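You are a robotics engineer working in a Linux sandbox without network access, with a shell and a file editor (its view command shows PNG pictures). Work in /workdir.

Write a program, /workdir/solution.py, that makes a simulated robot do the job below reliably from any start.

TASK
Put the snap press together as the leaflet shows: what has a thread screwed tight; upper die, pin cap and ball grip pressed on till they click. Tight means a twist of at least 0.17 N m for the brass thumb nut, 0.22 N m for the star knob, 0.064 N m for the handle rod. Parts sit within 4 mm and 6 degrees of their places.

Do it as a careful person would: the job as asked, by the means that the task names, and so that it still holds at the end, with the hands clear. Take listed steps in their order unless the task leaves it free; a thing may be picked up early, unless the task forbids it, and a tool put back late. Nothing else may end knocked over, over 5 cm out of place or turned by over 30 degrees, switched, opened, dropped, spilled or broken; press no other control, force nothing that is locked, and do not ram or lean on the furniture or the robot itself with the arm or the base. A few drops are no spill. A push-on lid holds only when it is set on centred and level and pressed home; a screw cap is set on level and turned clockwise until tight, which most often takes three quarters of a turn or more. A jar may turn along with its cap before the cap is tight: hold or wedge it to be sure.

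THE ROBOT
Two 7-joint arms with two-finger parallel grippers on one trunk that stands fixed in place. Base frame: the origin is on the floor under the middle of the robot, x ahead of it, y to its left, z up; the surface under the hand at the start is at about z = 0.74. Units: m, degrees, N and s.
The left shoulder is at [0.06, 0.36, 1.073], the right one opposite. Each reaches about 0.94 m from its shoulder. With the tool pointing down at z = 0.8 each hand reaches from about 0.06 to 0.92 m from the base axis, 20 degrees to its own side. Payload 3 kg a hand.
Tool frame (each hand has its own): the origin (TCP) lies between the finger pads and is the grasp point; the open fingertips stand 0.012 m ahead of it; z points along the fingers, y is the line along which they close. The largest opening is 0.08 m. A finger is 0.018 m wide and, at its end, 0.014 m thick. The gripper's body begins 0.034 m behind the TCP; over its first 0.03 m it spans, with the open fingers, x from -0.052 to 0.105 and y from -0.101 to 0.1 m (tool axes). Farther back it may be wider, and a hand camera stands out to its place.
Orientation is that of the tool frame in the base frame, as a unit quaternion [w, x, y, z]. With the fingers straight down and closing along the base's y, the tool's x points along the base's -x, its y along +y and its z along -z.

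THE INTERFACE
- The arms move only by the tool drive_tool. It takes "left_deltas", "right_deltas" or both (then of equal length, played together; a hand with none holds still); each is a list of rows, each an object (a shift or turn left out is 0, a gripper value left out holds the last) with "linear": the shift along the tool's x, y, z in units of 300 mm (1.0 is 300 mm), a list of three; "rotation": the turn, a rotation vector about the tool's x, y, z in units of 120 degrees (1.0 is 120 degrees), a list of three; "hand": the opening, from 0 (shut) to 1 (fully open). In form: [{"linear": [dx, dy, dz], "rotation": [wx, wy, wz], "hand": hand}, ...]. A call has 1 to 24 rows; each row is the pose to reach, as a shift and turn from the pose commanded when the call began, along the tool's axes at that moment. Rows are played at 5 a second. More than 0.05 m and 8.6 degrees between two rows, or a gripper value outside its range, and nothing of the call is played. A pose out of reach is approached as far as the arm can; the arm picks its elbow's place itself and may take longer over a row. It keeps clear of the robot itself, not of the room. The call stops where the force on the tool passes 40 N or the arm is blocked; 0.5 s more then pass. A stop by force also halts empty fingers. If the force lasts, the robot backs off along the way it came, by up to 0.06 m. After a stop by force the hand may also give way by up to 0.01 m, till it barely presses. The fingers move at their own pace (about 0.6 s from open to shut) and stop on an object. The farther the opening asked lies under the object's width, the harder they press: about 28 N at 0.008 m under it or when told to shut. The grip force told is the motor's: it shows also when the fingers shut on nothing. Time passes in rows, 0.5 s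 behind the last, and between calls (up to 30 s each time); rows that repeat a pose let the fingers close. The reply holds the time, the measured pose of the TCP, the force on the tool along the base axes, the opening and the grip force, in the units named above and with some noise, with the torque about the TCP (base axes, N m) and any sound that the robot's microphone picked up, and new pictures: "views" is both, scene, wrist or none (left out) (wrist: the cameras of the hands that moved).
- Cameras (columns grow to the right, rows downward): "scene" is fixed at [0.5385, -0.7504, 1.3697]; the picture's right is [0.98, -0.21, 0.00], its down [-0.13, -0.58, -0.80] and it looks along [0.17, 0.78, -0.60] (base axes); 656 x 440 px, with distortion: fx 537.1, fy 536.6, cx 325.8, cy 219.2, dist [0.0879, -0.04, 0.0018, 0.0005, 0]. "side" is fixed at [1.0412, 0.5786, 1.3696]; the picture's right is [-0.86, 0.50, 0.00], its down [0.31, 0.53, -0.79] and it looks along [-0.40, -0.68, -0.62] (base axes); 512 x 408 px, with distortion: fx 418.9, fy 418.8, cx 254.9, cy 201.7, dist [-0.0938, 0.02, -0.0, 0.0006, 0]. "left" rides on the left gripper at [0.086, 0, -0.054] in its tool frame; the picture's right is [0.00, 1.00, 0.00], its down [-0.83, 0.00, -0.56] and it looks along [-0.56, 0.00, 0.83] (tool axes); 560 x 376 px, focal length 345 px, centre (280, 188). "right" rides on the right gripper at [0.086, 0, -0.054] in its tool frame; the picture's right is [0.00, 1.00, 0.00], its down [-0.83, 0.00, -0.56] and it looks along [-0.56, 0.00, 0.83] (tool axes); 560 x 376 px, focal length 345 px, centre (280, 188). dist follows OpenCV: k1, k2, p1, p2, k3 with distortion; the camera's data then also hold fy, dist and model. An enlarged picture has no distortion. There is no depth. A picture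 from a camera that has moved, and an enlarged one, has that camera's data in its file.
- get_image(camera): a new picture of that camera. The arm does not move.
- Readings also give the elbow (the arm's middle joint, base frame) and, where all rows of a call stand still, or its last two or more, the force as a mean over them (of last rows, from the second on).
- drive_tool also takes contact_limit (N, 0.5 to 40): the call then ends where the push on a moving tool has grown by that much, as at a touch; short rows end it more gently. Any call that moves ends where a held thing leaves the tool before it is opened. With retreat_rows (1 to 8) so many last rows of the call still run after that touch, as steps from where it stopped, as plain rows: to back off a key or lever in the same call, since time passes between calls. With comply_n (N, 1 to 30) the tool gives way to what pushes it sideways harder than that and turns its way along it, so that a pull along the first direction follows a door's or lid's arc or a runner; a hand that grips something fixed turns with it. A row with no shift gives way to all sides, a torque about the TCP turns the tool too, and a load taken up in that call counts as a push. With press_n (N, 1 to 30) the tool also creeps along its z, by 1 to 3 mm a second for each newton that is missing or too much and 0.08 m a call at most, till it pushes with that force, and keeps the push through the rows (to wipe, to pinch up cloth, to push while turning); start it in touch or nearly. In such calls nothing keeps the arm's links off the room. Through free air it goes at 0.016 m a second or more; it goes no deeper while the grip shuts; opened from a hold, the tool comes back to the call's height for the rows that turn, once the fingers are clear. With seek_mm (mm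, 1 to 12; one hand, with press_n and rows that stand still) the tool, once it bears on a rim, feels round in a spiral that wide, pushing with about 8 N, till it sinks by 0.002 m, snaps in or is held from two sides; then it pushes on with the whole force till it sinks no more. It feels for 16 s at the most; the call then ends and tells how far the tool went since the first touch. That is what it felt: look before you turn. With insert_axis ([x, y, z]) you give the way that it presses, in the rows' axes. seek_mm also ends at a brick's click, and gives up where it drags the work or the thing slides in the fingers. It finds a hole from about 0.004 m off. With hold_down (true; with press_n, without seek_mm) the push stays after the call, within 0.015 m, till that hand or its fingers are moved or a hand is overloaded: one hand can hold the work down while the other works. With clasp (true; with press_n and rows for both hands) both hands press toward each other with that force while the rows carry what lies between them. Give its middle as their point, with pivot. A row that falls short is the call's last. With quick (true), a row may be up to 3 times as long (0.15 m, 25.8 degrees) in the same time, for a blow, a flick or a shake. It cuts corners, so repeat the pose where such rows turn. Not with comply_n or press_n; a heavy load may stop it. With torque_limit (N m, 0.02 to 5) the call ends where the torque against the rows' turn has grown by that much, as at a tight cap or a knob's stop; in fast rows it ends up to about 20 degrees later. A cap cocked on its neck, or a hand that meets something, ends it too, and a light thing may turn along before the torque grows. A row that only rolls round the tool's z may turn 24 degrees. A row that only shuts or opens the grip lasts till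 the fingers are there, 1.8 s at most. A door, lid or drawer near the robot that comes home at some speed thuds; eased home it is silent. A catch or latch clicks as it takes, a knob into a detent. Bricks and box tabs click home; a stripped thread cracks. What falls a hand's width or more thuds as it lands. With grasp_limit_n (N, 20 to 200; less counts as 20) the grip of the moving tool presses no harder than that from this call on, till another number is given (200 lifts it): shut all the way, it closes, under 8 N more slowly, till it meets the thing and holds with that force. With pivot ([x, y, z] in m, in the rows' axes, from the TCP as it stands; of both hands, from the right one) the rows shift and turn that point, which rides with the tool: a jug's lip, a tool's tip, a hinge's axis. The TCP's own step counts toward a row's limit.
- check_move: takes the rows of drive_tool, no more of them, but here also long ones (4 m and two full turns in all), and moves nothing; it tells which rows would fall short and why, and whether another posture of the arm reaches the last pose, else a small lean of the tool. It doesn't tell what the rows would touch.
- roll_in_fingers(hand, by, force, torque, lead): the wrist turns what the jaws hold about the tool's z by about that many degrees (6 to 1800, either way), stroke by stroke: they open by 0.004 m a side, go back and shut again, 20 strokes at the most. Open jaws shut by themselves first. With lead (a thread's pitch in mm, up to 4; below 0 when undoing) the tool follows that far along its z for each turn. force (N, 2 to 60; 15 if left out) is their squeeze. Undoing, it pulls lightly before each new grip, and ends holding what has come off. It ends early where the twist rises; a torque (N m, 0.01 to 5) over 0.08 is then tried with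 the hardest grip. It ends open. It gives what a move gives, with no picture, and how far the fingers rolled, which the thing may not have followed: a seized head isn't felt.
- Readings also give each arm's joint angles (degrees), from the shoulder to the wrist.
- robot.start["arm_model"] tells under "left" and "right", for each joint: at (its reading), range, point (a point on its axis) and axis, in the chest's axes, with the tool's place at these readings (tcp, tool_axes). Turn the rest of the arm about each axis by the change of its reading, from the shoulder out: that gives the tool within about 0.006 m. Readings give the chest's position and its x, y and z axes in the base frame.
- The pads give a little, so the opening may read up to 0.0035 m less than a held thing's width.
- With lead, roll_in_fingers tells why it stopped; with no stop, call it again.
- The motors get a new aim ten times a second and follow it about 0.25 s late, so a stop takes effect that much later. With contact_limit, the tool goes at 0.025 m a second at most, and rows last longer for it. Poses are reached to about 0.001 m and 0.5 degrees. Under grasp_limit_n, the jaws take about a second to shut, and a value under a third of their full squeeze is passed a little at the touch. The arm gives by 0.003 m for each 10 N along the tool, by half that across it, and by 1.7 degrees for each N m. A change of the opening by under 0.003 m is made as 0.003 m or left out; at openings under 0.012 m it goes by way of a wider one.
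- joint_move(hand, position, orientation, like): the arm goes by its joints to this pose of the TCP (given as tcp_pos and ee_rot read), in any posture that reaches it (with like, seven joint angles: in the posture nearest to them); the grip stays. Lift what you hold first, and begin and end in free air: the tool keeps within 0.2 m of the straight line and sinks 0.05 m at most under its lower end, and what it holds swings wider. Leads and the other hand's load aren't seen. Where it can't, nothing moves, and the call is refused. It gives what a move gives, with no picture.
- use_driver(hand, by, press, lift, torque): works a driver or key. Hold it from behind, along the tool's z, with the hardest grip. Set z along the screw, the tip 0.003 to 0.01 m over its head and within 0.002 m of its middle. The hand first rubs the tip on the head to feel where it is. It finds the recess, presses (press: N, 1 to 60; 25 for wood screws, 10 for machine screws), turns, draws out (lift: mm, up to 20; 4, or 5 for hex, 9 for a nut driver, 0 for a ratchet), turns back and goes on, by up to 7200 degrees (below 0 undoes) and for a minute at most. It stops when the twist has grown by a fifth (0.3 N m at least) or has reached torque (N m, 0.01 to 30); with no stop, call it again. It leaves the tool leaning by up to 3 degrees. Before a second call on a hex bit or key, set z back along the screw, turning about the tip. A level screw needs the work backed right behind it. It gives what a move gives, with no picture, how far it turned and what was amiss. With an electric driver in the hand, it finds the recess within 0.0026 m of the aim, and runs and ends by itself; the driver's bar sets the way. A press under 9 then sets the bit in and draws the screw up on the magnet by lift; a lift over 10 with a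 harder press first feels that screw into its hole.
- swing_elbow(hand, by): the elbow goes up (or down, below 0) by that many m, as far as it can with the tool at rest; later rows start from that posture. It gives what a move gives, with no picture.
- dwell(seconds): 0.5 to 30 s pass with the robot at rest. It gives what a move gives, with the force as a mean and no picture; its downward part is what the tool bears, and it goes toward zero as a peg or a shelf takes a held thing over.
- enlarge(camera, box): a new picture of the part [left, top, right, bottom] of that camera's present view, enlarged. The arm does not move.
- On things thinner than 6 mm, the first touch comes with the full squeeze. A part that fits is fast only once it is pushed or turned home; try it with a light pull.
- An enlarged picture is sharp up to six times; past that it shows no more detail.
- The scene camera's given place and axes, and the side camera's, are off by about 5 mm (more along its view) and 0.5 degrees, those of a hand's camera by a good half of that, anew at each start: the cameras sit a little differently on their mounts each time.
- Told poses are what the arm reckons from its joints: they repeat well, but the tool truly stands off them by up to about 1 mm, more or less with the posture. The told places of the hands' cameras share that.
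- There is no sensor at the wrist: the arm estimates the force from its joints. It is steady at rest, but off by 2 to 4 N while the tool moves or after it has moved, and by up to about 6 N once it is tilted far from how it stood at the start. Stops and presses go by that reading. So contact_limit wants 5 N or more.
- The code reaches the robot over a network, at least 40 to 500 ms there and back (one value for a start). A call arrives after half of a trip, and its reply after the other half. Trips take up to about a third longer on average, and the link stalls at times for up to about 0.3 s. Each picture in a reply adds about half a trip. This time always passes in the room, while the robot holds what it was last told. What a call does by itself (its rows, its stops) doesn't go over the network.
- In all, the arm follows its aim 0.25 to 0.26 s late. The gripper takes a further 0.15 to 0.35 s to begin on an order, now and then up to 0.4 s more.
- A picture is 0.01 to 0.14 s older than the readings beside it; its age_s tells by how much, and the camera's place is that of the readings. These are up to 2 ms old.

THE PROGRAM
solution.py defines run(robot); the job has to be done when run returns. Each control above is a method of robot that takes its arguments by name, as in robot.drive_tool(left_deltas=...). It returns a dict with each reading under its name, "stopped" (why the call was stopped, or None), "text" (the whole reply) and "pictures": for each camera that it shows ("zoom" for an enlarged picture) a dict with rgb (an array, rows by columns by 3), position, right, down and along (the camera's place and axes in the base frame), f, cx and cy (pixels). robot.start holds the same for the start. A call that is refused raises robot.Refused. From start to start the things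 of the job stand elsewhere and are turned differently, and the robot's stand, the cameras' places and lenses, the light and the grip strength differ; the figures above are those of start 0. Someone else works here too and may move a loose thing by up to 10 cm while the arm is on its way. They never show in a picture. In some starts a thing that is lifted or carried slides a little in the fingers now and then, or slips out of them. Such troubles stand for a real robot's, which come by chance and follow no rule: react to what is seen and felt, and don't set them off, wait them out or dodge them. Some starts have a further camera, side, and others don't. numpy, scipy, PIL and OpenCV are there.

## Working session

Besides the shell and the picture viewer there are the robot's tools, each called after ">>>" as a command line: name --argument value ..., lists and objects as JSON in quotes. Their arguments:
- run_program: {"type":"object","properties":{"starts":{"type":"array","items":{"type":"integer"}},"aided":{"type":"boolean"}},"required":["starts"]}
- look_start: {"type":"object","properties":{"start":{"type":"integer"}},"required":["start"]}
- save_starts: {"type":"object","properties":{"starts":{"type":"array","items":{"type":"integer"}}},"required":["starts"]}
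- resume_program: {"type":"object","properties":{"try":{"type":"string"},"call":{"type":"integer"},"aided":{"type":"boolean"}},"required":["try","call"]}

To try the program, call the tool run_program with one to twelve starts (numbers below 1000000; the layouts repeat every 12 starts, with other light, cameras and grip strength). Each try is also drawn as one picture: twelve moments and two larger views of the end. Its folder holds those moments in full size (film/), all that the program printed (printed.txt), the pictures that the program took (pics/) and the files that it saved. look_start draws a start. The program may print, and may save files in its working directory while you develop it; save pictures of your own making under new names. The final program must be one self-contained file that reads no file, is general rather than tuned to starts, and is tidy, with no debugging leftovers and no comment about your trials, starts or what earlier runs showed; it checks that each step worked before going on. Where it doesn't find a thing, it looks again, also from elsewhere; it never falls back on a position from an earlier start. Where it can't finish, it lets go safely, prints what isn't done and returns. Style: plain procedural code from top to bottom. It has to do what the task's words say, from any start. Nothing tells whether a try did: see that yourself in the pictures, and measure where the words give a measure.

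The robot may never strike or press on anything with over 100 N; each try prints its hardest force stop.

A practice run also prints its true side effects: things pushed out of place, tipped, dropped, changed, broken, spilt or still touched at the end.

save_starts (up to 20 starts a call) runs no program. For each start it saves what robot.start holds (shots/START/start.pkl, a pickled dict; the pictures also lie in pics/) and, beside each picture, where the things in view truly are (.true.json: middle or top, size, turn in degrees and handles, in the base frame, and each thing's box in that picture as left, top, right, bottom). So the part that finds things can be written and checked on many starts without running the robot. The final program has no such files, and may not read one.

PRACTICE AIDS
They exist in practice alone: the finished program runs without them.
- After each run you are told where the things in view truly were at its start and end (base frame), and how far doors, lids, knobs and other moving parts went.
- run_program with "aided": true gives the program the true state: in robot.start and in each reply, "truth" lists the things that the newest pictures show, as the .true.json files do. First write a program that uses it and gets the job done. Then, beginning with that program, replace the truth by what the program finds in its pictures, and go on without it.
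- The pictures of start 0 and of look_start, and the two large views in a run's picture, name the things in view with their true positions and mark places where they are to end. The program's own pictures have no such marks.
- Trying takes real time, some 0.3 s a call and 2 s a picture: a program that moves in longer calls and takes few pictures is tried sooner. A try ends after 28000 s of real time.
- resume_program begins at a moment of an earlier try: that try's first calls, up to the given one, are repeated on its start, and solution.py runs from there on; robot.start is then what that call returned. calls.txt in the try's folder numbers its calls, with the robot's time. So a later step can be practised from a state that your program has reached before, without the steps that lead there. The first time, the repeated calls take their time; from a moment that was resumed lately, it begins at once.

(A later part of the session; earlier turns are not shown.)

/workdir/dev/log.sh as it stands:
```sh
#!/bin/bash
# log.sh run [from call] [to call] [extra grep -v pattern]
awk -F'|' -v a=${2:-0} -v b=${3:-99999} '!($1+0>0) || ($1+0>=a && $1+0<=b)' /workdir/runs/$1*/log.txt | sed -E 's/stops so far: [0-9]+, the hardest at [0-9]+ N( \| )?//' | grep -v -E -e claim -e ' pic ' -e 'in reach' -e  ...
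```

```bash
cd /workdir && cat src/g_look.py src/h_work.py src/i_run.py
```

```text
# ---------------------------------------------------------------- looking

def bounds(name, pose, margin):
    shape = SHAPES[name]
    return apply(pose, box(*np.c_[shape.low - margin, shape.high + margin]))


def aligned(name, seat, pose):
    """Of the seat's turns that suit the part, the one nearest to the pose."""
    spin = yaw_of(inv(seat) @ pose)
    return seat @ turn(z=spin - (wrap(spin, KEYED[name]) if name in KEYED else 0))


def short_of_seat(name):
    """How far a part that is lined up with its seat stands out of it; infinite if it is elsewhere."""
    if name not in SEATS or name not in POSES or SEATS[name][0] not in FITTED:
        return np.inf
    local = inv(aligned(name, seat_of(name, proud=False)[0], POSES[name])) @ POSES[name]
    return local[2, 3] if norm(local[:2, 3]) < 3 and norm(rotvec(local)) < 5 else np.inf


def first_look():
    views = [view_of(hand, JOB.robot.start["pictures"][hand]) for hand in HANDS]
    for left, right in ((690, 320, 18), (640, -20, 10)), ((640, 110, 10), (680, -230, 18)):
        move_both({hand: [shift(x, y, JOB.table + 330) @ turn(y=lean) @ DOWN]
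                   for hand, (x, y, lean) in zip(HANDS, (left, right))}, rest=1)
        views += [photograph(hand) for hand in HANDS]
    for hand in HANDS:
        calibrate(hand, views)
    detect(["base"], views)
    for hand in HANDS * ("base" in POSES):
        level_camera(hand, views)
    POSES.clear()
    detect(list(SHAPES), views)
    LOST.update(set(SHAPES) - set(POSES) - set(RACKED))


def look_at_grip(hand, views=None):
    """Measures how the part sits in the hand; it may have slid downward between the pads."""
    arm = ARMS[hand]
    name, pivot = arm.holds, PAD_MIDDLE * Z
    views = views or [photograph(hand, bounds(name, arm.pose @ arm.grip, 6))]
    sights = sights_of(name, views, arm.pose)
    for _, _, _, others in sights:
        others.extend(fingers(arm.pose, arm.width - 1))     # keeps the pads' edges from being taken for the part's
    starts = [arm.grip @ turn(z=spin) for spin in ((0, 15, 30, 45) if name == "knob" else (0,))]
    long = SHAPES[name].radius > 28
    spread = [0.7, 0.2, 0.6 if long else 0.08, 0.2, 2, 0.2]     # a small part's distance does not show
    axes = swing(Z, unit(pivot - CAMERA[:3, 3]))[:3, :3]
    grip, seen = max((fit(sights, start, spread, axes, pivot) for start in starts), key=lambda found: found[1])
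    note("grip", seen, six(grip @ inv(arm.grip)))
    slides = [(4 * unit(down * (1, 0, 1)), [0.4, 0.2, 3, 0.2, 2, 0.2]) for down in arm.downs + [-arm.pose[2, :3]]]
    if long and seen < 0.6:
        slides += [(np.array([x, 0, z]), [3.5, 0.2, 3.5, 0.2, 5, 0.2]) for x in range(-16, 17, 8) for z in (2, 10, 18)]
    unmoved = placed(grip, arm.grip[:3, 3]) if name == "knob" else arm.grip
    for slide, spread in slides:
        slid, fits = fit(sights, shift(*slide) @ unmoved, spread, swing(Z, unit(slide))[:3, :3], pivot)
        note("grip slid", fits, six(slid @ inv(arm.grip)))
        if fits > seen + 0.06:
            grip, seen = slid, fits
    if seen < 0.3:
        raise Trouble(f"the {name} does not show in the hand")
    arm.grip, arm.downs = grip, [-arm.pose[2, :3]]
    return views


def carried_by(name):
    """The fitted part and all that it carries."""
    return [name] + [part for child in FITTED[1:] if SEATS[child][0] == name for part in carried_by(child)]


def carriers_of(name):
    """What carries the part, from the base on."""
    return [] if name == "base" else carriers_of(SEATS[name][0]) + [SEATS[name][0]]


def look_at_press(hand, spot, name):
    """Updates the press's pose from pictures that show the spot and the part; gives the pictures."""
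    arm = ARMS[hand]
    near = np.vstack([spot + box((-16, 16), (-16, 16), (-12, 5)),
                      bounds(name, arm.pose @ arm.grip if arm.holds else POSES[name], 3)])
    views = [photograph(hand), photograph(hand, near)]
    for carrier in carriers_of(name):
        parts = carried_by(carrier)
        spread = [2, 2, 1, 0.1, 0.1, 0.6] if carrier == "base" else [0.7, 0.7, 0.3, 0, 0, 0.5]
        members = [(SHAPES[part], POSES[part]) for part in parts]
        sights = [(view, np.eye(4), members, bodies(*parts)) for view in views]
        change, seen = fit(sights, np.eye(4), spread, pivot=spot)
        note("press", carrier, seen, apply(change, spot) - spot, rotvec(change))
        if seen > 0.33:
            level = shift(*apply(change, spot)) @ turn(z=yaw_of(change)) @ shift(*-spot)
            POSES.update({part: level @ POSES[part] for part in parts})
        elif carrier == "base":
            raise lost("base", "is not where it was")
    return views


def along_seat(name):
    """Poses of the part on its way into its seat."""
    seat, depth = aligned(name, seat_of(name, proud=False)[0], POSES[name]), SEATS[name][2]
    return [seat @ shift(z=height) for height in np.arange(0, depth + 1, max(3, depth / 12))]


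def check_seated(hand, name):
    views = look_at_press(hand, apply(POSES[name], SHAPES[name].middle), name)
    spread = [0.5, 0.5, 0.8, 0.5, 0.5, 15 if name == "knob" else 2 * (name in KEYED)]
    fits = [fit(sights_of(name, views), pose, spread, pose[:3, :3]) for pose in along_seat(name)]
    POSES[name], seen = max(fits, key=lambda found: found[1] + 0.06 * (found is fits[0]))
    note("SEATED", name, [f[1] for f in fits], six(inv(along_seat(name)[0]) @ POSES[name]))
    if seen < 0.33 or short_of_seat(name) > 2.5:
        raise lost(name, "does not show in its place")


def view_from_new_side(spot, distance, earlier, frame=None, pitches=(-15, 5, 25)):
    """Takes an empty hand to where its camera faces the spot from another side than before; gives the view."""
    options = []
    for hand, yaw, pitch, more in itertools.product(HANDS, range(-150, 181, 30), pitches, (0, 70, 140)):
        camera = turn(z=yaw) @ turn(y=pitch) @ DOWN @ CAMERA
        tool = placed(camera, spot - (distance + more) * camera[:3, 2]) @ inv(CAMERA)
        alike = sum(60 * ramp(angle_between(camera[:3, 2], view.told[:3, 2]), 45, 0) for view in earlier)
        trip = norm(tool[:3, 3] - ARMS[hand].aim[:3, 3]) / 30 + 15 * any(view.hand != hand for view in earlier)
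        if not ARMS[hand].holds:
            options.append((strain(hand, tool) + alike + trip + more / 5, (hand, tool)))

    def extra_cost(option):
        hand, tool = option
        if min(room(hand_at(tool, 80), bodies(), 35), elbow_room(hand, tool, bodies())) < 35:
            return np.inf
        screens = [(shape, pose) for shape, pose in bodies() if norm(apply(pose, shape.middle) - spot) > 15]
        return 10 * hidden(spot + circle(15, 4, 6), apply(tool, CAMERA[:3, 3]), screens).sum()

    _, choice = cheapest(options, extra_cost)
    if choice is None:
        return []
    park(OTHER[choice[0]])
    travel(*choice, opening=80)
    return [photograph(choice[0], frame)]


def two_views(spot, distance, frame=None):
    views = view_from_new_side(spot, distance, [], frame)
    return views + view_from_new_side(spot, distance, views, frame)


def examine(name, guesses, loose):
    """Looks closely from two sides at where a thing may be; gives its pose, or None if it is not there."""
    frame, least = np.vstack([bounds(name, pose, 10) for pose in guesses]), 0.36 if name in FAINT else 0.45
    sights = sights_of(name, two_views(frame.mean(0), 170 + 1.6 * SHAPES[name].radius, frame))
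    if not sights:
        return None

    def view_by_view(found):
        """Rates a pose anew, leaving each view its own small error."""
        shares = [fit([sight], found[0], [0.6, 0.6, 0.6, 0, 0, 0])[1] for sight in sights]
        return found[0], np.mean([share for share in shares if share] or 0)

    rating = functools.partial(evidence, sights)
    fits = [fit(sights, pose, [3, 3, 1.5, 0, 0, 12 * (period_of(name, pose) > 1)]) for pose in guesses]
    fits = sorted(map(view_by_view, sorted(fits, key=rating)[-6:]), key=rating)[-4:]
    askew = view_by_view(max((fit(sights, pose, [3, 3, 4, 8, 8, 8]) for pose, _ in fits), key=rating))
    pose, seen = fits[-1]
    if loose and name in SEATS and max(seen, askew[1]) < least + 0.1:
        askew = view_by_view(tumble(name, sights, [pose for pose, _ in fits]))
    note("examine", name, [(f[1], round(rating(f)), f[0][:3, 2]) for f in [fits[-1], askew]], pose[:3, 3])
    if askew[1] > max(seen + 0.1, 0.5):
        return levelled(name, askew[0])
    if loose and abs(grounded(name, pose) - pose).max() < 3:
        pose = grounded(name, pose)
    return levelled(name, pose) if seen > least else None


def search_round(name, spot):
    """Looks for a thing, lying any way up, round a spot on the table; gives its pose or None."""
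    views = two_views(spot, 350)
    for view in views:
        view.tones = tone_maps(view)
        view.tones["ground"] = np.maximum(view.tones["ground"], view.tones["green"] * (name not in LARGE))
        view.free = uncovered(view, view.blockers + bodies(*riders(name), *["base", "rack"] * (name not in LARGE)))
    claims = [claim for rest in rests(name) for claim in candidates(name, rest, views)] if views else []
    claims.sort(key=lambda claim: -claim[0])
    tried = []
    for merit, _, pose in claims:
        middle = apply(pose, SHAPES[name].middle)
        note("claim", name, merit, middle, pose[:3, 2])
        if merit > 0.25 and len(tried) < 3 and all(norm(middle - other) > 15 for other in tried):
            tried.append(middle)
            guesses = [grounded(name, shift(*middle) @ turn(z=yaw) @ rest) for rest in rests(name)
                       for yaw in range(0, period_of(name, rest), 30) if name not in LARGE]
            pose = examine(name, guesses + [pose, pose @ turn(z=180)], loose=True)
            if pose is not None and has_its_tone(name, pose, views):
                return pose
    if views and name in SEATS:
        guesses = [pose for _, _, pose in claims[:4]] + [shift(*spot) @ placed(POSES.get(name, np.eye(4)), 0)]
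        pose, seen = tumble(name, sights_of(name, views), guesses)
        note("tumbled", name, seen, pose[:3, 3], pose[:3, 2])
        if seen > 0.4 and has_its_tone(name, pose, views):
            return examine(name, [pose], loose=True)
    return None


def look_for(name):
    """Finds a missing thing: in its seat or its hole, round its last place, then all over the table."""
    last = POSES[name][:3, 3] if name in POSES else np.array([700, 0, JOB.table])
    places = [[POSES["rack"] @ RACKED[name]]] if name in RACKED and "rack" in POSES else []
    if name in POSES and name in SEATS and SEATS[name][0] in FITTED:
        places.append(along_seat(name))
    if name in JOB.in_rack:
        JOB.in_rack.remove(name)
    spots = sorted(itertools.product((620, 840), (-420, -150, 150, 420)), key=lambda spot: norm(spot - last[:2]))
    looks = itertools.chain(
        (examine(name, poses, loose=False) for poses in places if min(norm(pose[:3, 3] - last) for pose in poses) < 35),
        (search_round(name, np.array([x, y, JOB.table])) for x, y in [last[:2]] + spots))
    for pose in looks:
        if pose is not None:
            return pose
    raise Trouble(f"the {name} cannot be found")


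def find_hole(pose):
    """The loose ball's pose by its hole, a dark spot; if that shows from no side, the ball stands on it."""
    middle, frame, views = apply(pose, BALL_Z * Z), bounds("ball", pose, 4), []
    ways = unit(np.random.default_rng(0).normal(size=(8000, 3)))
    for pitch in 25, -30, -30, -30, -30:
        for view in view_from_new_side(middle, 190, views, frame, [pitch]):
            views.append(view)
            shown, seen = fit(sights_of("ball", [view]), pose, [2, 2, 2, 0, 0, 0])
            points, eye = apply(shown, BALL_Z * Z) + 12.5 * ways, view.told[:3, 3]
            red, size = cv2.GaussianBlur(view.image[..., 0], (0, 0), 1.5), int(10 * view.f / norm(eye - middle))
            shade = red / (cv2.morphologyEx(red, cv2.MORPH_CLOSE, np.ones((size, size))) + 1)
            dark = (sample(1 - shade, project(view, points)[None])[0] > 0.4) & (ways @ unit(eye - middle) > 0.25)
            dark &= ~hidden(points, eye, view.blockers + bodies("ball"))
            note("hole", seen, dark.sum(), unit(ways[dark].sum(0)))
            if seen > 0.45 and dark.sum() > 50:
                return grounded("ball", shift(*middle) @ swing(-Z, ways[dark].sum(0)) @ shift(z=-BALL_Z))
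    return grounded("ball", shift(*middle))


def find_lost(wanted):
    for name in wanted:
        if name in LOST:
            set_pose(name, look_for(name))
            if name == "ball" and short_of_seat(name) == np.inf:
                set_pose(name, find_hole(POSES[name]))
            LOST.remove(name)


def inspect_press():
    """Looks over the parts that no other part locks in; one that does not show no longer counts as fitted."""
    doubtful, views = [name for name in FITTED if name in DIES + SNAPS], []
    for _ in range(4):
        for view in view_from_new_side(apply(POSES["base"], 130 * Z), 330, views, None, [-15]) if doubtful else []:
            views.append(view)
            set_pose("base", fit(sights_of("base", [view]), POSES["base"], [2, 2, 1, 0, 0, 0.5])[0])
            for name in list(doubtful):
                sights = sights_of(name, [photograph(view.hand, bounds(name, POSES[name], 8))])
                seen = fit(sights, POSES[name], [0.8, 0.8, 0.8, 0.5, 0.5, 0])[1]
                note("INSPECT", name, seen)
                if seen > 0.47:
                    doubtful.remove(name)
    FITTED[:] = [name for name in FITTED if name not in doubtful]
    LOST.update(doubtful)


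# ---------------------------------------------------------------- handling parts

def close_in(hand, goal, way, distances):
    """Nears a pose against the way in steps."""
    for distance in distances:
        reply = move(hand, shift(*(unit(way) * distance)) @ goal, pace=5, contact_limit=15)
        note("close_in", distance, ARMS[hand].pose[:3, 3] - ARMS[hand].aim[:3, 3], rotvec(ARMS[hand].pose @ inv(goal)), ARMS[hand].force)
        if reply["stopped"]:
            raise Trouble(f"the {hand} hand was stopped on its way in")
        settle(hand)


def advance(hand, way, distance, pace, limit):
    return move(hand, shift(*(-unit(way) * distance)) @ ARMS[hand].aim, pace=pace, contact_limit=limit)


def set_opening(hand, opening):
    move(hand, ARMS[hand].aim, opening=opening)


def withdraw(hand, way, pace=15):
    ARMS[hand].refuge = [shift(*way) @ ARMS[hand].aim]
    if move(hand, *ARMS[hand].refuge, pace=pace, rest=1)["stopped"]:
        raise Trouble(f"the {hand} hand was stopped on its way out")
    settle(hand)


def grasp(hand, name, grip, tool, way):
    """Goes in to the tool's pose and shuts the hand on the part, which the pads centre and square."""
    arm = ARMS[hand]
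    close_in(hand, tool, way, (30, 4, 0))
    set_opening(hand, 0)
    note("gripped", arm.width, grip.width, arm.force)
    if not -4.5 < arm.width - grip.width < 2:
        raise Trouble(f"the grip on the {name} failed")
< truncated lines 301-360 >
...pot @ turn(z=yaw) @ rest
                 for spot, rest, yaw in itertools.product(free_spots(name), rests(name), range(0, 360, 45))]
        set_down(hand, min(poses, key=lambda pose: best_pose(hand, name, present_grip(hand), pose, step=5)[0]))


def hand_over(giver, grip):
    """Passes the held part, low over the table, to the other hand, which takes it in that grip."""
    arm, taker = ARMS[giver], OTHER[giver]
    name = arm.holds
    spots = list(itertools.product((560, 600, 640), (-200, -100, 0, 100, 200), (80, 120, 170, 240)))
    tools = best_meeting(giver, present_grip(giver), grip, spots, bodies(name))[1]
    if tools is None:
        raise Trouble(f"the {name} cannot be passed on as it is held")
    note("meet at", tools[0][:3, 3], tools[0][:3, 2], tools[1][:3, 2])
    on_part = inv(tools[0] @ arm.grip) @ tools[1]
    way = -45 * tools[1][:3, 2]
    park(taker)
    travel(giver, tools[0])
    travel(taker, tools[1], way, opening=grip.width + 9)
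    own = look_at_grip(giver)[0]
    part = bounds(name, arm.pose @ arm.grip, 4)
    view = photograph(taker, np.vstack([part, apply(arm.pose, box((-12, 12), (-32, 32), (-20, 14)))]))
    view.blockers = view.blockers[:2]
    members = [(SHAPES[name], arm.grip), *fingers(np.eye(4), arm.width)]
    there, _ = fit([(view, np.eye(4), members, [])], arm.pose, [1.5, 1.5, 1.5, 0.3, 0.3, 0.3])
    note("meeting", _, six(inv(arm.pose) @ there))
    view.blockers += fingers(there, arm.width)
    sights = [(own, arm.pose, members_of(name), []), (view, there, members_of(name), [])]
    held, _ = fit(sights, arm.grip, [1, 0.2, 1, 0.2, 1, 0.2], pivot=PAD_MIDDLE * Z)
    note("both", _, six(held @ inv(arm.grip)))
    grasp(taker, name, grip, there @ held @ on_part, way)
    let_go(giver, -45 * arm.aim[:3, 2])


def holder_of(name):
    return next((hand for hand in HANDS if ARMS[hand].holds == name), None)


def draw_clear(name):
    """Draws a part across the table with a fingertip."""
    hand, tool, pull = plan_drag(name)
    park(OTHER[hand])
    travel(hand, tool, 30 * Z, opening=80)
    close_in(hand, look_closely(hand, name) @ tool, Z, [4])
    LOST.add(name)
    advance(hand, Z, 8, 1, 7)
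    move(hand, shift(*(pull - 0.7 * Z)) @ ARMS[hand].aim, pace=3)
    note("dragged", ARMS[hand].force)
    POSES[name] = shift(*pull) @ POSES[name]
    withdraw(hand, 30 * Z)
    find_lost([name])


def carry(name, stages):
    for hand, target in stages:
        if not hand:
            set_down(holder_of(name), target)
        elif holder_of(name):
            hand_over(holder_of(name), target)
        else:
            take(hand, name, target)


def set_aside(name, spots):
    """Moves a loose part away from the spots; true if there is a way to do so."""
    find_lost([name])
    stages = plan_carry(name, away_from=spots)
    carry(name, stages or [])
    return bool(stages)


def loose_parts():
    return [name for name in SEATS if name in POSES and name not in FITTED + JOB.in_rack]


def make_way(name):
    """Sets aside a loose part that is in the way of this one, or else draws this one clear."""
    spots = [POSES[name][:2, 3], seat_of(name)[0][:2, 3]]
    blockers = []
    for other in [part for part in loose_parts() if part != name]:
        pose = POSES.pop(other)
        to_part, to_seat = norm(spots - pose[:2, 3])
        if min(to_part, to_seat) < 130 + 3 * SHAPES[other].radius and plan_carry(name):
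            blockers.append((0, other))
        elif to_part < 150:
            blockers.append((to_part, other))
        POSES[other] = pose
    if not any(set_aside(other, spots + [POSES[other][:2, 3]]) for _, other in sorted(blockers)):
        draw_clear(name)


def draw_press_nearer():
    """If the column is out of easy reach, hooks shut fingers behind a thumb nut and draws the press 20 mm nearer."""
    find_lost(["base"])
    base = POSES["base"]
    if min(norm((apply(base, COLUMN_X * X) - arm.shoulder)[:2]) for arm in ARMS.values()) < 833:
        return
    hand, tool, pull = plan_pull()
    for name in loose_parts():
        if gap([(SHAPES["base"], shift(*pull) @ base)], [(SHAPES[name], POSES[name])], 4) < 4:
            set_aside(name, [base[:2, 3]])
    park(OTHER[hand])
    travel(hand, tool, 35 * Z, opening=1)
    look_at_press(hand, tool[:3, 3], "fence")
    close_in(hand, POSES["base"] @ inv(base) @ tool, Z, [0])
    LOST.add("base")
    move(hand, shift(*(pull + 10 * unit(pull))) @ ARMS[hand].aim, pace=2)      # the arm gives a little
    note("PULLED", ARMS[hand].force, ARMS[hand].pose[:3, 3] - tool[:3, 3])
    set_pose("base", shift(*(0.8 * pull)) @ POSES["base"])
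    move(hand, shift(*(-2 * unit(pull))) @ ARMS[hand].pose, pace=3)
    withdraw(hand, 45 * Z)
    find_lost(["base"])


def fetch(name, regrip):
    """Gets the part into a hand in a grip that suits its seat; gives that hand."""
    for _ in range(4):
        stages = plan_carry(name, regrip)
        if stages is not None:
            carry(name, stages)
            return holder_of(name)
        if holder_of(name):
            break
        make_way(name)
    raise Trouble(f"there is no way to carry the {name}")


def take_hold(hand, name):
    """Grips a part that sits in the press by its head."""
    pose, (grip, tool, way) = POSES[name], best_hold(hand, name)
    if grip is None:
        raise Trouble(f"the {name} cannot be held in its place")
    note("hold", name, grip.lean, tool[:3, 2], tool[:3, 0])
    travel(hand, tool, way, opening=grip.width + 9)
    carrier = POSES[SEATS[name][0]]
    look_at_press(hand, apply(pose, grip.spot), name)
    grasp(hand, name, grip, POSES[SEATS[name][0]] @ inv(carrier) @ tool, way)


# ---------------------------------------------------------------- fitting parts

def way_from_under(name, tool):
    """The level direction in which the hand leaves a seat under the head; zero for any other seat."""
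    return -unit(tool[:3, 2] * (1, 1, 0)) * (name in DIES and "head" in FITTED)


def line_up(hand):
    """Brings the held part before its seat; gives the tool's pose for when it is home, and the way out."""
    arm = ARMS[hand]
    name = arm.holds
    seat, way = seat_of(name)
    depth = SEATS[name][2] - PROUD.get(name, 0)
    mouth = apply(seat, (COLUMN_X - HEAD_X) * X * (name == "head") + depth * Z)
    cost, tool = best_seating(hand, name, present_grip(hand), helpers(name), 5)
    if cost == np.inf:
        raise Trouble(f"the {name} cannot be put in place as it is held")
    note("seating", name, tool[:3, 2], tool[:3, 0])
    park(OTHER[hand])
    aside = 30 * way_from_under(name, tool)     # under the head the part would be out of the camera's sight
    travel(hand, tool, way + aside)
    if name in STEADIED:
        take_hold(OTHER[hand], SEATS[name][0])
        JOB.last_goal = hand, tool
    look_at_grip(hand, look_at_press(hand, mouth, name))
    seat, way = seat_of(name)
    home = aligned(name, seat, arm.pose @ arm.grip) @ inv(arm.grip)
    if name == "upper die":     # with the ram lifted, the fingers pass well over the lower die
        advance(OTHER[hand], way, RAM_LIFT, 2, 15)
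        home, way = shift(z=RAM_LIFT) @ home, way - 3 * Z
    if aside.any():
        close_in(hand, shift(*way) @ home, aside, [30])
    close_in(hand, home, way, (norm(way), depth + 2))
    arm.refuge = [shift(*way) @ home, shift(*(way + aside)) @ home]
    return home, way


def short_of(hand, home, way):
    return (ARMS[hand].pose[:3, 3] - home[:3, 3]) @ unit(way)


def slide_home(hand, home, way, end=-3.0, slack=2.5):
    """Slides the held part in against the way; where it catches, it is tried a little to each side."""
    arm, start = ARMS[hand], ARMS[hand].aim
    sideways = unit(cross(home[:3, 1], way))
    for a, b in (0, 0), (-1, 0), (1, 0), (0, 1), (0, -1):
        if a or b:
            move(hand, start, shift(*(1.3 * a * sideways + b * home[:3, 1])) @ start, pace=5, rest=1)
        for stop_at, pace in (short_of(hand, home, way) - 5, 1.2), (max(3, end), 3.5), (end, 1.0):
            if short_of(hand, home, way) > stop_at + 0.5:
                reply = advance(hand, way, short_of(hand, home, way) - stop_at, pace, 7)
                note("slide", arm.pose[:3, 3] - home[:3, 3], arm.force)
                if reply["stopped"]:
                    break
        if short_of(hand, home, way) < slack:
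            return
    raise Trouble(f"the {arm.holds} does not go in")


def screw_tight(hand):
    """Screws on the held part stroke by stroke, until the fingers slip on it and its twist is felt."""
    arm = ARMS[hand]
    grip, opening = arm.planned, max(arm.width, arm.planned.width - 1) + 8
    name = forget_load(hand)
    turns, twist = THREADS[name]
    stroke = best_stroke(hand, name, grip)[2]
    seat = aligned(name, seat_of(name, proud=False)[0], arm.pose @ grip.pose)
    proud = np.clip((inv(seat) @ POSES[name])[2, 3] + 1, 0, PROUD[name])

    def tool(spin, turned):
        height = np.clip(PROUD[name] * (1 - turned / 360 / turns), 0, proud)
        return seat @ shift(z=height) @ turn(z=-spin) @ inv(grip.pose)

    def twist_felt(turned):
        reply = play({hand: [tool(spin, turned) for spin in (0, 4, 8, 12)]}, [0] * 4, torque_limit=1.1 * twist)
        set_opening(hand, opening)
        move(hand, tool(0, turned))
        return bool(reply["stopped"])

    LOST.add(name)      # until it is known to be tight
    if norm(tool(0, 0)[:3, 3] - arm.pose[:3, 3]) > 2.5:
        set_opening(hand, opening)
        move(hand, tool(0, 0), pace=3)
    arc = np.linspace(0, stroke, 2 + stroke // 21)
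    for turned in range(0, int(360 * (turns + 4)), stroke):
        rows = [tool(spin, turned + spin) for spin in arc] + [tool(spin, turned + stroke) for spin in arc[::-1]]
        reply = play({hand: rows}, [0] * len(arc) + [opening] * len(arc), quick=True)
        note("~~stroke", turned, arm.pose[:3, 3] - arm.aim[:3, 3], TRUTH(reply, name))
        arm.refuge = [shift(z=35) @ arm.aim]
        if reply["stopped"]:
            raise Trouble(f"the hand was stopped while it turned the {name}")
        if turned > 360 * turns and all(twist_felt(turned) for _ in range(3)):
            note("tight", name, stroke, turned)
            POSES[name] = seat
            FAST.add(name)
            LOST.remove(name)
            withdraw(hand, 48 * Z)
            return
    raise Trouble(f"the {name} does not get tight")


def press_home(hand, home, way):
    """Pushes the held part on harder and harder until it clicks; a hand that steadies the carrier pushes back."""
    arm = ARMS[hand]
    JOB.heard = ""
    slide_home(hand, home, way, end=1, slack=6)
    shares = {hand: -0.5, OTHER[hand]: 0.5} if ARMS[OTHER[hand]].holds else {hand: -0.7}
    starts = {pusher: ARMS[pusher].aim for pusher in shares}
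    for depth in np.arange(1.5, 32, 1.5):
        reply = move_both({pusher: [shift(*(unit(way) * depth * share)) @ starts[pusher]]
                           for pusher, share in shares.items()})
        note("PRESS", depth, arm.pose[:3, 3] - home[:3, 3], arm.force, ARMS[OTHER[hand]].force, TRUTH(reply, arm.holds))
        if "snap" in JOB.heard or reply["stopped"] or arm.force @ unit(way) > 30:
            break
    move_both({pusher: [starts[pusher]] for pusher in shares}, pace=3)
    note("eased", arm.pose[:3, 3] - home[:3, 3], arm.force)
    if "snap" not in JOB.heard:
        raise Trouble(f"the {arm.holds} does not click")
    FAST.add(arm.holds)


def put_on(name, regrip):
    """One attempt at fitting a part, from wherever it is."""
    FAST.discard(name)
    if name in THREADS and not holder_of(name) and short_of_seat(name) < PROUD[name] + 2:
        hand = min(HANDS, key=lambda hand: best_stroke(hand, name, grips_on(name)[0])[0])
        POSES[name] = along_seat(name)[0] @ shift(z=max(0, short_of_seat(name)))
        park(OTHER[hand])
        take_hold(hand, name)
    else:
        hand = fetch(name, regrip)
        home, way = line_up(hand)
        (press_home if name in SNAPS else slide_home)(hand, home, way)
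    if name in THREADS:
        screw_tight(hand)
    elif way_from_under(name, home).any():
        let_go(hand, 45 * way_from_under(name, home) + 4 * unit(way))
    else:
        let_go(hand, unit(way) * np.clip(norm(way), 35, 70))
    if name == "upper die":
        advance(OTHER[hand], Z, RAM_LIFT, 2, 15)
    if ARMS[OTHER[hand]].holds:
        let_go(OTHER[hand], -35 * unit(way))
        park(OTHER[hand])
    check_seated(hand, name)


def back_out():
    """After trouble: each hand lets go of all but a loose part and goes back to where it last hovered."""
    for hand in sorted(HANDS, key=lambda hand: ARMS[hand].holds in FITTED):
        arm = ARMS[hand]
        if arm.holds in FITTED:
            forget_load(hand)
        if arm.refuge:
            try:
                if not arm.holds:
                    set_opening(hand, max(arm.opening, arm.width + 4))
                move(hand, *arm.refuge, pace=6, rest=1)
                settle(hand)
            except (Trouble, JOB.robot.Refused) as trouble:
                print(f"While backing out, {trouble}.")


def install(name, regrip):
    """Sees to it that the part is in its place."""
    for hand in HANDS:
        if ARMS[hand].holds != name:
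            lay_down(hand)
    find_lost(["base"] + ["rack"] * (name in RACKED) + [name])
    if holder_of(name) or short_of_seat(name) > 2.5 or name in {*THREADS, *SNAPS} - FAST:
        put_on(name, regrip)
    POSES[name] = along_seat(name)[0]
    FITTED.append(name)


def attempt(step, *arguments):
    """Runs a step and tells if it worked; if not, the hands back out."""
    try:
        step(*arguments)
        return True
    except (Trouble, JOB.robot.Refused, LookupError, ValueError, cv2.error) as trouble:
        print(f"Trouble: {trouble}.")
        note("TROUBLE", trouble, "" if isinstance(trouble, Trouble) else traceback.format_exc())
        JOB.failed_goals += [JOB.last_goal] * bool(JOB.last_goal)
        back_out()
        return False


# ---------------------------------------------------------------- the job

def assemble():
    """Fits the missing parts in their order, as far as that works."""
    for name in SEATS:
        if name not in FITTED:
            JOB.failed_goals = []
            for _ in range(2 * (name == "spacer")):     # before the column's parts get in the way
                attempt(draw_press_nearer)
            if not any(attempt(install, name, count % 3 == 2) for count in range(9)):
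                return


def stand_clear(hand):
    lay_down(hand)
    park(hand)


def run(robot):
    wake(robot)
    if any(attempt(first_look) for _ in range(3)):
        for name in SHAPES:
            attempt(find_lost, [name])
        assemble()
        attempt(inspect_press)
        assemble()
    for hand in HANDS * 2:
        attempt(stand_clear, hand)
    undone = [name for name in SEATS if name not in FITTED]
    print("Not fitted: " + ", ".join(undone) + "." if undone else "The snap press is put together.")
```

```bash
cd /workdir && sed -n 34,100p src/h_work.py
```

```text
    set_opening(hand, 0)
    note("gripped", arm.width, grip.width, arm.force)
    if not -4.5 < arm.width - grip.width < 2:
        raise Trouble(f"the grip on the {name} failed")
    arm.holds, arm.planned, arm.downs = name, grip, [-arm.pose[2, :3]]
    arm.grip = shift(*((inv(arm.pose) @ tool)[:3, 3] * (1, 0, 1))) @ grip.pose


def let_go(hand, way):
    forget_load(hand)
    set_opening(hand, ARMS[hand].width + 6.4)
    withdraw(hand, way)


def look_closely(hand, name):
    """Updates a loose part's pose from an enlarged picture; gives the change."""
    before = POSES[name]
    sights = sights_of(name, [photograph(hand, bounds(name, before, 7))])
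    pose, seen = fit(sights, before, [3, 3, 0.3, 0, 0, 4 * (period_of(name, before) > 1)])
    note("take", name, seen, six(pose), six(pose) - six(before))
    if seen < (0.3 if name in FAINT else 0.35):
        raise lost(name, "is not where it was")
    POSES[name] = pose
    return pose @ inv(before)


def take(hand, name, grip):
    """Looks closely at a loose part, grips it and lifts it clear of what it rests on or in."""
    find_lost([name])
    tool = best_pose(hand, name, grip, POSES[name])[1]
    if tool is None:
        raise Trouble(f"the {name} cannot be gripped as planned")
    park(OTHER[hand])
    travel(hand, tool, way_up(tool), opening=grip.width + 9)
    tool, pose = look_closely(hand, name) @ tool, POSES[name]
    lift = (ground(name, pose[:3, 3]) + 15 - lowest(SHAPES[name], pose)) * Z
    if short_of_seat(name) < SEATS[name][2] + 3:
        lift = pose[:3, 2] * (SEATS[name][2] + 7 - short_of_seat(name))
    LOST.add(name)      # a grip that fails may move it
    grasp(hand, name, grip, tool, way_up(tool))
    LOST.remove(name)
    if name in JOB.in_rack:
        JOB.in_rack.remove(name)
    withdraw(hand, lift if lift[2] > -1 and norm(lift) > 4 else 15 * Z, pace=6)


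def set_down(hand, pose):
    name = ARMS[hand].holds
    tool = best_pose(hand, name, present_grip(hand), pose, step=5)[1]
    if tool is None:
        raise Trouble(f"the {name} cannot be set down as it is held")
    travel(hand, tool, 15 * Z)
    advance(hand, Z, 18, 1.5, 6)
    let_go(hand, way_up(tool))
    POSES[name] = grounded(name, POSES[name])
    if name == "ball":      # it may roll
        LOST.add(name)


def lay_down(hand):
    """Lays whatever the hand holds on the table, any way up."""
    name = ARMS[hand].holds
    if name:
        poses = [spot @ turn(z=yaw) @ rest
                 for spot, rest, yaw in itertools.product(free_spots(name), rests(name), range(0, 360, 45))]
        set_down(hand, min(poses, key=lambda pose: best_pose(hand, name, present_grip(hand), pose, step=5)[0]))
```

```bash
cd /workdir && dev/log.sh 043_start11 405 530 | cut -c1-220 | head -120
```

```text
409|730 take lever 0.84 [637.88 271.08 740.02   0.     0.    14.77] [ 0.2   0.11  0.02 -0.    0.    0.02]
410|732 close_in 30 [-0.   -0.52  0.23] [0.08 0.24 0.05] [ 0.5 -1.   2.2]
411|734 close_in 4 [-0.3   0.08 -0.27] [0.08 0.24 0.05] [-1.1 -0.7  1.1]
412|735 close_in 0 [-0.2  -0.02 -0.37] [0.08 0.24 0.05] [-1.  -0.4  1.3]
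413|737 gripped 15.80 16 [-0.3 -0.4  0.8]
414|738 seating lever [-0. -0. -1.] [-0.96 -0.27  0.  ]
416|744 TROUBLE-INJECT lever [615.57 100.43 758.91] 7 18
418|748 TROUBLE the lever slipped out of the fingers 
435|772 examine lever ((0.92 442 [ 0.28 -0.96  0.  ]) (0.91 440 [ 0.28 -0.96  0.  ])) [616.81  94.74 748.17]
435|772 tone lever 1.97
435|772 PLAN lever 163.16 ([616.81  94.74] (left -7 67.80 False) (right 0 16 True))
438|781 take lever 0.87 [616.95  94.6  748.1   89.32  12.99  12.99] [ 0.14 -0.14  0.15 -0.    0.03  0.03]
439|783 close_in 30 [ 0.59 -0.56  0.33] [-0.14  0.09 -0.19] [-0.9 -0.5  2. ]
440|785 close_in 4 [ 0.09 -0.16  0.43] [-0.14  0.09 -0.19] [-0.5 -0.8  1.5]
441|786 close_in 0 [-0.41 -0.26 -0.57] [-0.14  0.09 -0.19] [-0.7 -1.3  1.5]
442|788 gripped 66.80 67.80 [-0.9 -1.3  1.4]
443|790 meet at [ 640. -200.  820.] [-0.04 -0.75 -0.66] [-0.04  0.75 -0.66]
461|818 grip 0.90 [-0.06 -0.28 -0.19 -0.02 -0.08  0.03]
462|818 meeting 0.52 [-0.57 -1.86  2.14  0.37  0.32 -0.1 ]
462|818 both 0.82 [-0.02 -0.07  0.03 -0.08  0.01 -0.11]
463|820 close_in 30 [ 0.08  0.24 -0.17] [-0.16 -0.19  0.1 ] [ 1.  -1.5  1.2]
464|822   > drive_tool {'contact_limit': 15} stopped in row 6 (right hand): touch
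464|822 close_in 4 [0.6  0.04 0.  ] [-0.06 -0.23 -0.01] [-3.  -1.3 -0.8]
464|822 TROUBLE the right hand was stopped on its way in 
467|827 PLAN lever 142.83 ((left None 67.80 False) (right 0 16 True))
467|827 meet at [ 640. -200.  820.] [-0.04 -0.75 -0.66] [-0.04  0.75 -0.66]
476|840 travel again [ 0.64  5.32 -6.05]
476|840 TROUBLE the left arm did not get where it was sent 
478|842 PLAN lever 142.83 ((left None 67.80 False) (right 0 16 True))
478|842 meet at [640. 200. 820.] [ 0.13 -0.75 -0.65] [ 0.13  0.75 -0.65]
482|856 travel again [ 0.14  5.62 -3.25]
482|856 TROUBLE the left arm did not get where it was sent 
484|859 PLAN lever 142.83 ((left None 67.80 False) (right 0 16 True))
484|859 meet at [600.   0. 820.] [ 0.3  -0.75 -0.59] [ 0.3   0.75 -0.59]
487|865 travel again [-0.36  5.52 -4.55]
487|865 TROUBLE the left arm did not get where it was sent 
489|868 PLAN lever 142.83 ((left None 67.80 False) (right 0 16 True))
489|868 meet at [ 640. -200.  860.] [-0.21 -0.75 -0.63] [-0.21  0.75 -0.63]
492|877 travel again [ 0.29  5.16 -5.31]
492|877 TROUBLE the left arm did not get where it was sent 
494|880 PLAN lever 142.83 ((left None 67.80 False) (right 0 16 True))
494|880 meet at [ 600. -200.  820.] [-0.21 -0.75 -0.63] [-0.21  0.75 -0.63]
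497|886 travel again [ 0.14  5.32 -6.25]
497|886 TROUBLE the left arm did not get where it was sent 
499|888 PLAN lever 142.83 ((left None 67.80 False) (right 0 16 True))
499|888 meet at [640. 200. 860.] [-0.04 -0.75 -0.66] [-0.04  0.75 -0.66]
503|903 travel again [ 0.24  5.32 -3.45]
503|903 TROUBLE the left arm did not get where it was sent 
505|906 PLAN lever 142.83 ((left None 67.80 False) (right 0 16 True))
505|906 meet at [600. 200. 820.] [-0.04 -0.75 -0.66] [-0.04  0.75 -0.66]
508|911 travel again [ 0.54  5.22 -3.55]
508|911 TROUBLE the left arm did not get where it was sent 
510|914 TROUBLE-GAVEUP lever
510|914 STATE gaveup_lever
513|920 travel again [ 0.13  5.74 -1.64]
513|920 TROUBLE the left arm did not get where it was sent 
519|934 travel again [ 0.16  6.44 -6.15]
519|934 TROUBLE the left arm did not get where it was sent 
525|946 travel again [ 0.38  5.79 -2.85]
525|946 TROUBLE the left arm did not get where it was sent 
527|949 STATE end
```

```bash
cd /workdir && cat src/d_arm.py && grep -n "def travel" -A45 src/f_plan.py
```

```text
# ---------------------------------------------------------------- moving the arms

HANDS = ("left", "right")
SIDE = {"left": 1, "right": -1}
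OTHER = {"left": "right", "right": "left"}
DOWN = turn(y=180)
CAMERA = shift(86.2, 0, -54.35) @ turn(y=-34.2) @ turn(z=90)    # where it is told to be on the tool
MOUNT = {}      # hand -> the camera's true pose in its told one
ARMS = {}       # hand -> readings, and the commanded pose as aim
POSES = {}      # name -> where the thing was last seen or put
FITTED = ["base"]   # what belongs to the press by now
FAST = set()    # what has clicked or is tight
LOST = set()    # what has to be looked for again
JOB = SimpleNamespace(table=740.0, in_rack=list(RACKED), heard="", last_goal=None, failed_goals=[])


class Trouble(Exception):
    """A step did not work."""


def lost(name, reason):
    LOST.update([name] + ["rack"] * (name in JOB.in_rack))
    return Trouble(f"the {name} {reason}")


def forget_load(hand):
    """Notes that the hand's load is no longer held; gives its name."""
    arm = ARMS[hand]
    name, arm.holds = arm.holds, None
    if name not in FITTED:
        POSES[name] = arm.pose @ arm.grip
    return name


def read(reply):
    JOB.heard += str(reply.get("heard") or "")
    for hand, arm in ARMS.items():
        if hand + "_tcp_pos" in reply:
            arm.pose = shift(*(1000 * np.array(reply[hand + "_tcp_pos"]) + arm.bias))
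            arm.pose[:3, :3] = Rotation.from_quat(np.roll(reply[hand + "_ee_rot"], -1)).as_matrix()
            arm.width = 1000 * reply[hand + "_gripper_width"]
            arm.force, arm.joints = np.array(reply[hand + "_force"]), list(reply[hand + "_joint angles"])
    return reply


def told_pose(picture):
    pose = shift(*(1000 * np.asarray(picture["position"])))
    pose[:3, :3] = Rotation.from_matrix(np.c_[picture["right"], picture["down"], picture["along"]]).as_matrix()
    return pose


def wake(robot):
    JOB.robot = robot
    for hand in HANDS:
        picture = robot.start["pictures"][hand]
        tool = told_pose(picture) @ inv(CAMERA)
        shoulder = np.add(robot.start["chest position"], robot.start["arm_model"][hand]["point"][0])
        ARMS[hand] = SimpleNamespace(bias=tool[:3, 3] - 1000 * np.array(robot.start[hand + "_tcp_pos"]),
                                     aim=tool, doubt=0.0, shoulder=1000 * shoulder, holds=None, grip=None,
                                     planned=None, opening=80.0, refuge=[],
                                     f=picture["f"], size=np.array(picture["rgb"].shape[1::-1]))
        MOUNT[hand] = np.eye(4)
    read(robot.start)


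def as_rows(hand, path):
    rows, turned = [], np.zeros(3)
    for step in inv(ARMS[hand].aim) @ path:
        either = np.array([rotvec(step), rotvec(step) - 360 * unit(rotvec(step))])
        turned = either[norm(either - turned).argmin()]
        rows.append({"linear": (step[:3, 3] / 300).tolist(), "rotation": (turned / 120).tolist()})
    return rows


def play(poses, openings=None, **options):
    """One call of drive_tool: poses maps a hand to its rows' poses, openings (one a row) go to the first hand."""
    rows = {hand + "_deltas": as_rows(hand, path) for hand, path in poses.items()}
    for row, opening in zip(next(iter(rows.values())), openings or []):
        row["hand"] = float(np.clip(opening / 80, 0, 1))
    reply = read(JOB.robot.drive_tool(**rows, **options))
    for hand, path in poses.items():
        arm = ARMS[hand]
        if "on the row's line" in reply["text"]:
            line = unit(path[-1][:3, 3] - arm.aim[:3, 3])
            arm.aim, arm.doubt = shift(*(line * (line @ (arm.pose - arm.aim)[:3, 3]))) @ arm.aim, arm.doubt + 0.5
        elif reply["stopped"] or "press_n" in options:
            arm.aim, arm.doubt = arm.pose, 5.0
        else:
            arm.aim = path[-1]
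    for hand, arm in ARMS.items():
        if arm.holds and (arm.width < arm.planned.width / 3 or f"({hand} hand): the held thing left" in reply["text"]):
            JOB.last_goal = None
            raise lost(forget_load(hand), "slipped out of the fingers")
    return reply


def settle(hand):
    """In free air the tool is at its aim but for friction, so its reading mends an aim that a stop left in doubt."""
    arm = ARMS[hand]
    arm.doubt = (arm.doubt + 0.03) / (arm.doubt + 1.03)
    arm.aim = blend(arm.aim, arm.pose, arm.doubt)


def rows_along(start, waypoints, pace):
    """Poses through the waypoints, at most pace apart, that start and end softly and keep to sharp corners."""
    corners = [start, *waypoints]
    shifts = np.diff([pose[:3, 3] for pose in corners], axis=0)
    turns = np.array([norm(rotvec(inv(a) @ b)) for a, b in zip(corners, corners[1:])])
    clock = np.r_[0, np.cumsum(np.maximum(norm(shifts) / pace, turns / 8.3) + 1e-6)]
    moving = np.flatnonzero(norm(shifts) > 0.01)
    stops = [0, *(clock[k] for j, k in zip(moving, moving[1:]) if angle_between(shifts[j], shifts[k]) > 35), clock[-1]]
    poses = []
    for begin, end in zip(stops, stops[1:]):
        soft = int(end - begin > 0.6 and pace > 8)
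        weights = np.cumsum([0.5] * soft + [1] * max(1 - soft, int(np.ceil(end - begin - 0.9 * soft))) + [0.4] * soft)
        for moment in begin + (end - begin) * weights / weights[-1]:
            k = min(np.searchsorted(clock, moment), len(clock) - 1)
            poses.append(blend(corners[k - 1], corners[k], ramp(moment, clock[k - 1], clock[k])))
    return poses


def move_both(routes, opening=None, pace=45.0, rest=0, **options):
    """Moves hands along their routes together, then rests for some rows; stops at the first stop."""
    paths = {hand: rows_along(ARMS[hand].aim, route, pace) for hand, route in routes.items()}
    count = max(map(len, paths.values())) + rest
    for first in range(0, count, 24):
        rows = range(first, min(first + 24, count))
        reply = play({hand: [path[min(k, len(path) - 1)] for k in rows] for hand, path in paths.items()},
                     None if opening is None else [opening] * len(rows), **options)
        if reply["stopped"]:
            break
    return reply


def move(hand, *route, **options):
    return move_both({hand: route}, **options)


def blank_view(hand):
    """The geometry of the hand camera's whole picture."""
    return SimpleNamespace(hand=hand, told=ARMS[hand].pose @ CAMERA, f=ARMS[hand].f, centre=ARMS[hand].size / 2)


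def view_of(hand, picture):
    told, other = told_pose(picture), ARMS[OTHER[hand]]
    view = SimpleNamespace(hand=hand, told=told, tool=told @ inv(CAMERA), width=ARMS[hand].width, f=picture["f"],
                           centre=np.array([picture["cx"], picture["cy"]]) - 0.5)
    view.blockers = fingers(view.tool, view.width) + fingers(other.pose, other.width) + [(HAND, other.pose)]
    prepare(view, picture["rgb"])
    return view


def photograph(hand, points=None):
    """A new view from the hand's camera, enlarged round the given points."""
    if points is None:
        return view_of(hand, JOB.robot.get_image(camera=hand)["pictures"][hand])
    size = ARMS[hand].size
    pixels = np.clip(project(blank_view(hand), points), 0, size)
    half = size / 2 * np.clip((np.ptp(pixels, axis=0) / size).max(), 1 / 6, 1)
    middle = np.clip((pixels.min(0) + pixels.max(0)) / 2, half, size - half)
    frame = np.round(np.r_[middle - half, middle + half]).astype(int).tolist()
    return view_of(hand, JOB.robot.enlarge(camera=hand, box=frame)["pictures"]["zoom"])
193:def travel(hand, goal, way=(0, 0, 0), opening=None):
194-    """Takes the hand to where it hovers, that way off its goal."""
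195-    arm, JOB.last_goal = ARMS[hand], (hand, goal)
196-    arm.refuge, arm.opening = [], opening or arm.opening
197-    route = route_to(hand, shift(*way) @ goal, opening or 0)
198-    while route:
199-        twists = np.array([upright_joints(hand, pose)[4] for pose in [arm.aim, *route]])
200-        count = np.argmax(abs(twists - twists[0]) > 35) or len(route)
201-        leg, route = route[:count], route[count:]
202-        if not reachable(hand, leg if route else leg + [goal]):
203-            raise Trouble(f"the {hand} arm cannot follow its way")
204-        reply = move(hand, *leg, opening=opening, pace=18 if arm.holds else 40, rest=1)
205-        if not reply["stopped"] and norm(arm.pose[:3, 3] - leg[-1][:3, 3]) > 1.5:
206-            reply = move(hand, leg[-1], rest=2)
207-            note("travel again", arm.pose[:3, 3] - leg[-1][:3, 3])
208-        if reply["stopped"] or norm(arm.pose[:3, 3] - leg[-1][:3, 3]) > 4 + arm.doubt:
209-            raise Trouble(f"the {hand} arm did not get where it was sent")
210-        settle(hand)
211-        raise_elbow(hand)
212-    arm.refuge = [arm.aim]
213-
214-
215-def park(hand):
216-    spot = shift(620, 520 * SIDE[hand], JOB.table + 230) @ DOWN
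217-    if norm(ARMS[hand].aim[:3, 3] - spot[:3, 3]) > 20:
218-        travel(hand, spot)
219-
220-
221-def cheapest(options, extra_cost):
222-    """Of (cost, option) pairs, the one that is cheapest with its extra cost, which takes long to work out."""
223-    best = np.inf, None
224-    for cost, option in sorted(options, key=lambda pair: pair[0]):
225-        if cost >= best[0]:
226-            break
227-        best = min(best, (cost + extra_cost(option), option), key=lambda pair: pair[0])
228-    return best
229-
230-
231-# ---------------------------------------------------------------- planning grips
232-
233-# Where each part goes: what carries it, its pose on that, and how far it goes in.
234-SEATS = {
235-    "holder": ("base", shift(RAM_X, 0, 20.5), 10.3),
236-    "lower die": ("holder", shift(z=12.6), 9),
237-    "fence": ("base", shift(STUD_X, 0, 19.8), 21.8),
238-    "first nut": ("base", shift(STUD_X, STUD_Y, 29.7), 11.9),
```

```bash
cd /workdir && sed -n 440,484p runs/043_start11/calls.txt | cut -c1-260; ls runs/043_start11 runs/043_start11/film; ls runs/043_start11/pics | tail -8
```

```text
440 785.4 s drive_tool
441 786.4 s drive_tool
442 788.3 s drive_tool
443 789.9 s drive_tool
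444 791.5 s check_move
445 794.6 s drive_tool
446 795.8 s joint_move
447 797.0 s joint_move
448 797.2 s check_move
449 800.9 s drive_tool
450 802.3 s joint_move
451 803.7 s joint_move
452 804.0 s check_move
453 807.3 s drive_tool
454 807.7 s check_move
455 810.5 s drive_tool
456 811.8 s joint_move
457 812.2 s check_move
458 815.1 s drive_tool
459 816.4 s joint_move
460 817.6 s joint_move
461 817.9 s enlarge
462 818.5 s enlarge
463 820.3 s drive_tool
464 822.4 s drive_tool
465 823.6 s drive_tool
466 824.8 s drive_tool
467 826.8 s drive_tool
468 828.1 s check_move
469 830.9 s drive_tool
470 832.1 s joint_move
471 833.3 s joint_move
472 833.6 s check_move
473 836.0 s drive_tool
474 836.3 s check_move
475 838.1 s drive_tool
476 839.5 s drive_tool
477 840.9 s drive_tool
478 842.0 s drive_tool
479 844.3 s check_move
480 849.9 s drive_tool
481 854.9 s drive_tool
482 856.4 s drive_tool
483 857.8 s drive_tool
484 858.9 s drive_tool
runs/043_start11:
calls.txt
film
film.png
fits.pkl
log.txt
p001.view
p002.view
p003.view
p004.view
p005.view
p006.view
p007.view
p008.view
p009.view
p010.view
p011.view
p012.view
p013.view
p014.view
p015.view
p016.view
p017.view
p018.view
p019.view
p020.view
p021.view
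p022.view
p023.view
p024.view
p025.view
p026.view
p027.view
p028.view
p029.view
p030.view
p031.view
p032.view
p033.view
p034.view
p035.view
p036.view
p037.view
p038.view
p039.view
p040.view
p041.view
p042.view
p043.view
p044.view
p045.view
p046.view
p047.view
p048.view
p049.view
p050.view
p051.view
p052.view
p053.view
p054.view
p055.view
p056.view
p057.view
p058.view
p059.view
p060.view
p061.view
p062.view
p063.view
p064.view
p065.view
p066.view
p067.view
p068.view
p069.view
p070.view
p071.view
pics
printed.txt
solution.py
state_end.pkl
state_fence.pkl
state_gaveup_lever.pkl
state_head.pkl
state_holder.pkl
state_lower_die.pkl
state_ram.pkl
state_spacer.pkl
state_spring.pkl
state_upper_die.pkl

runs/043_start11/film:
00_0s.png
01_54s.png
02_78s.png
03_116s.png
04_167s.png
05_239s.png
06_297s.png
07_409s.png
08_576s.png
09_755s.png
10_838s.png
11_949s.png
484_zoom.json
484_zoom.png
487_zoom.json
487_zoom.png
511_zoom.json
511_zoom.png
512_zoom.json
512_zoom.png
```

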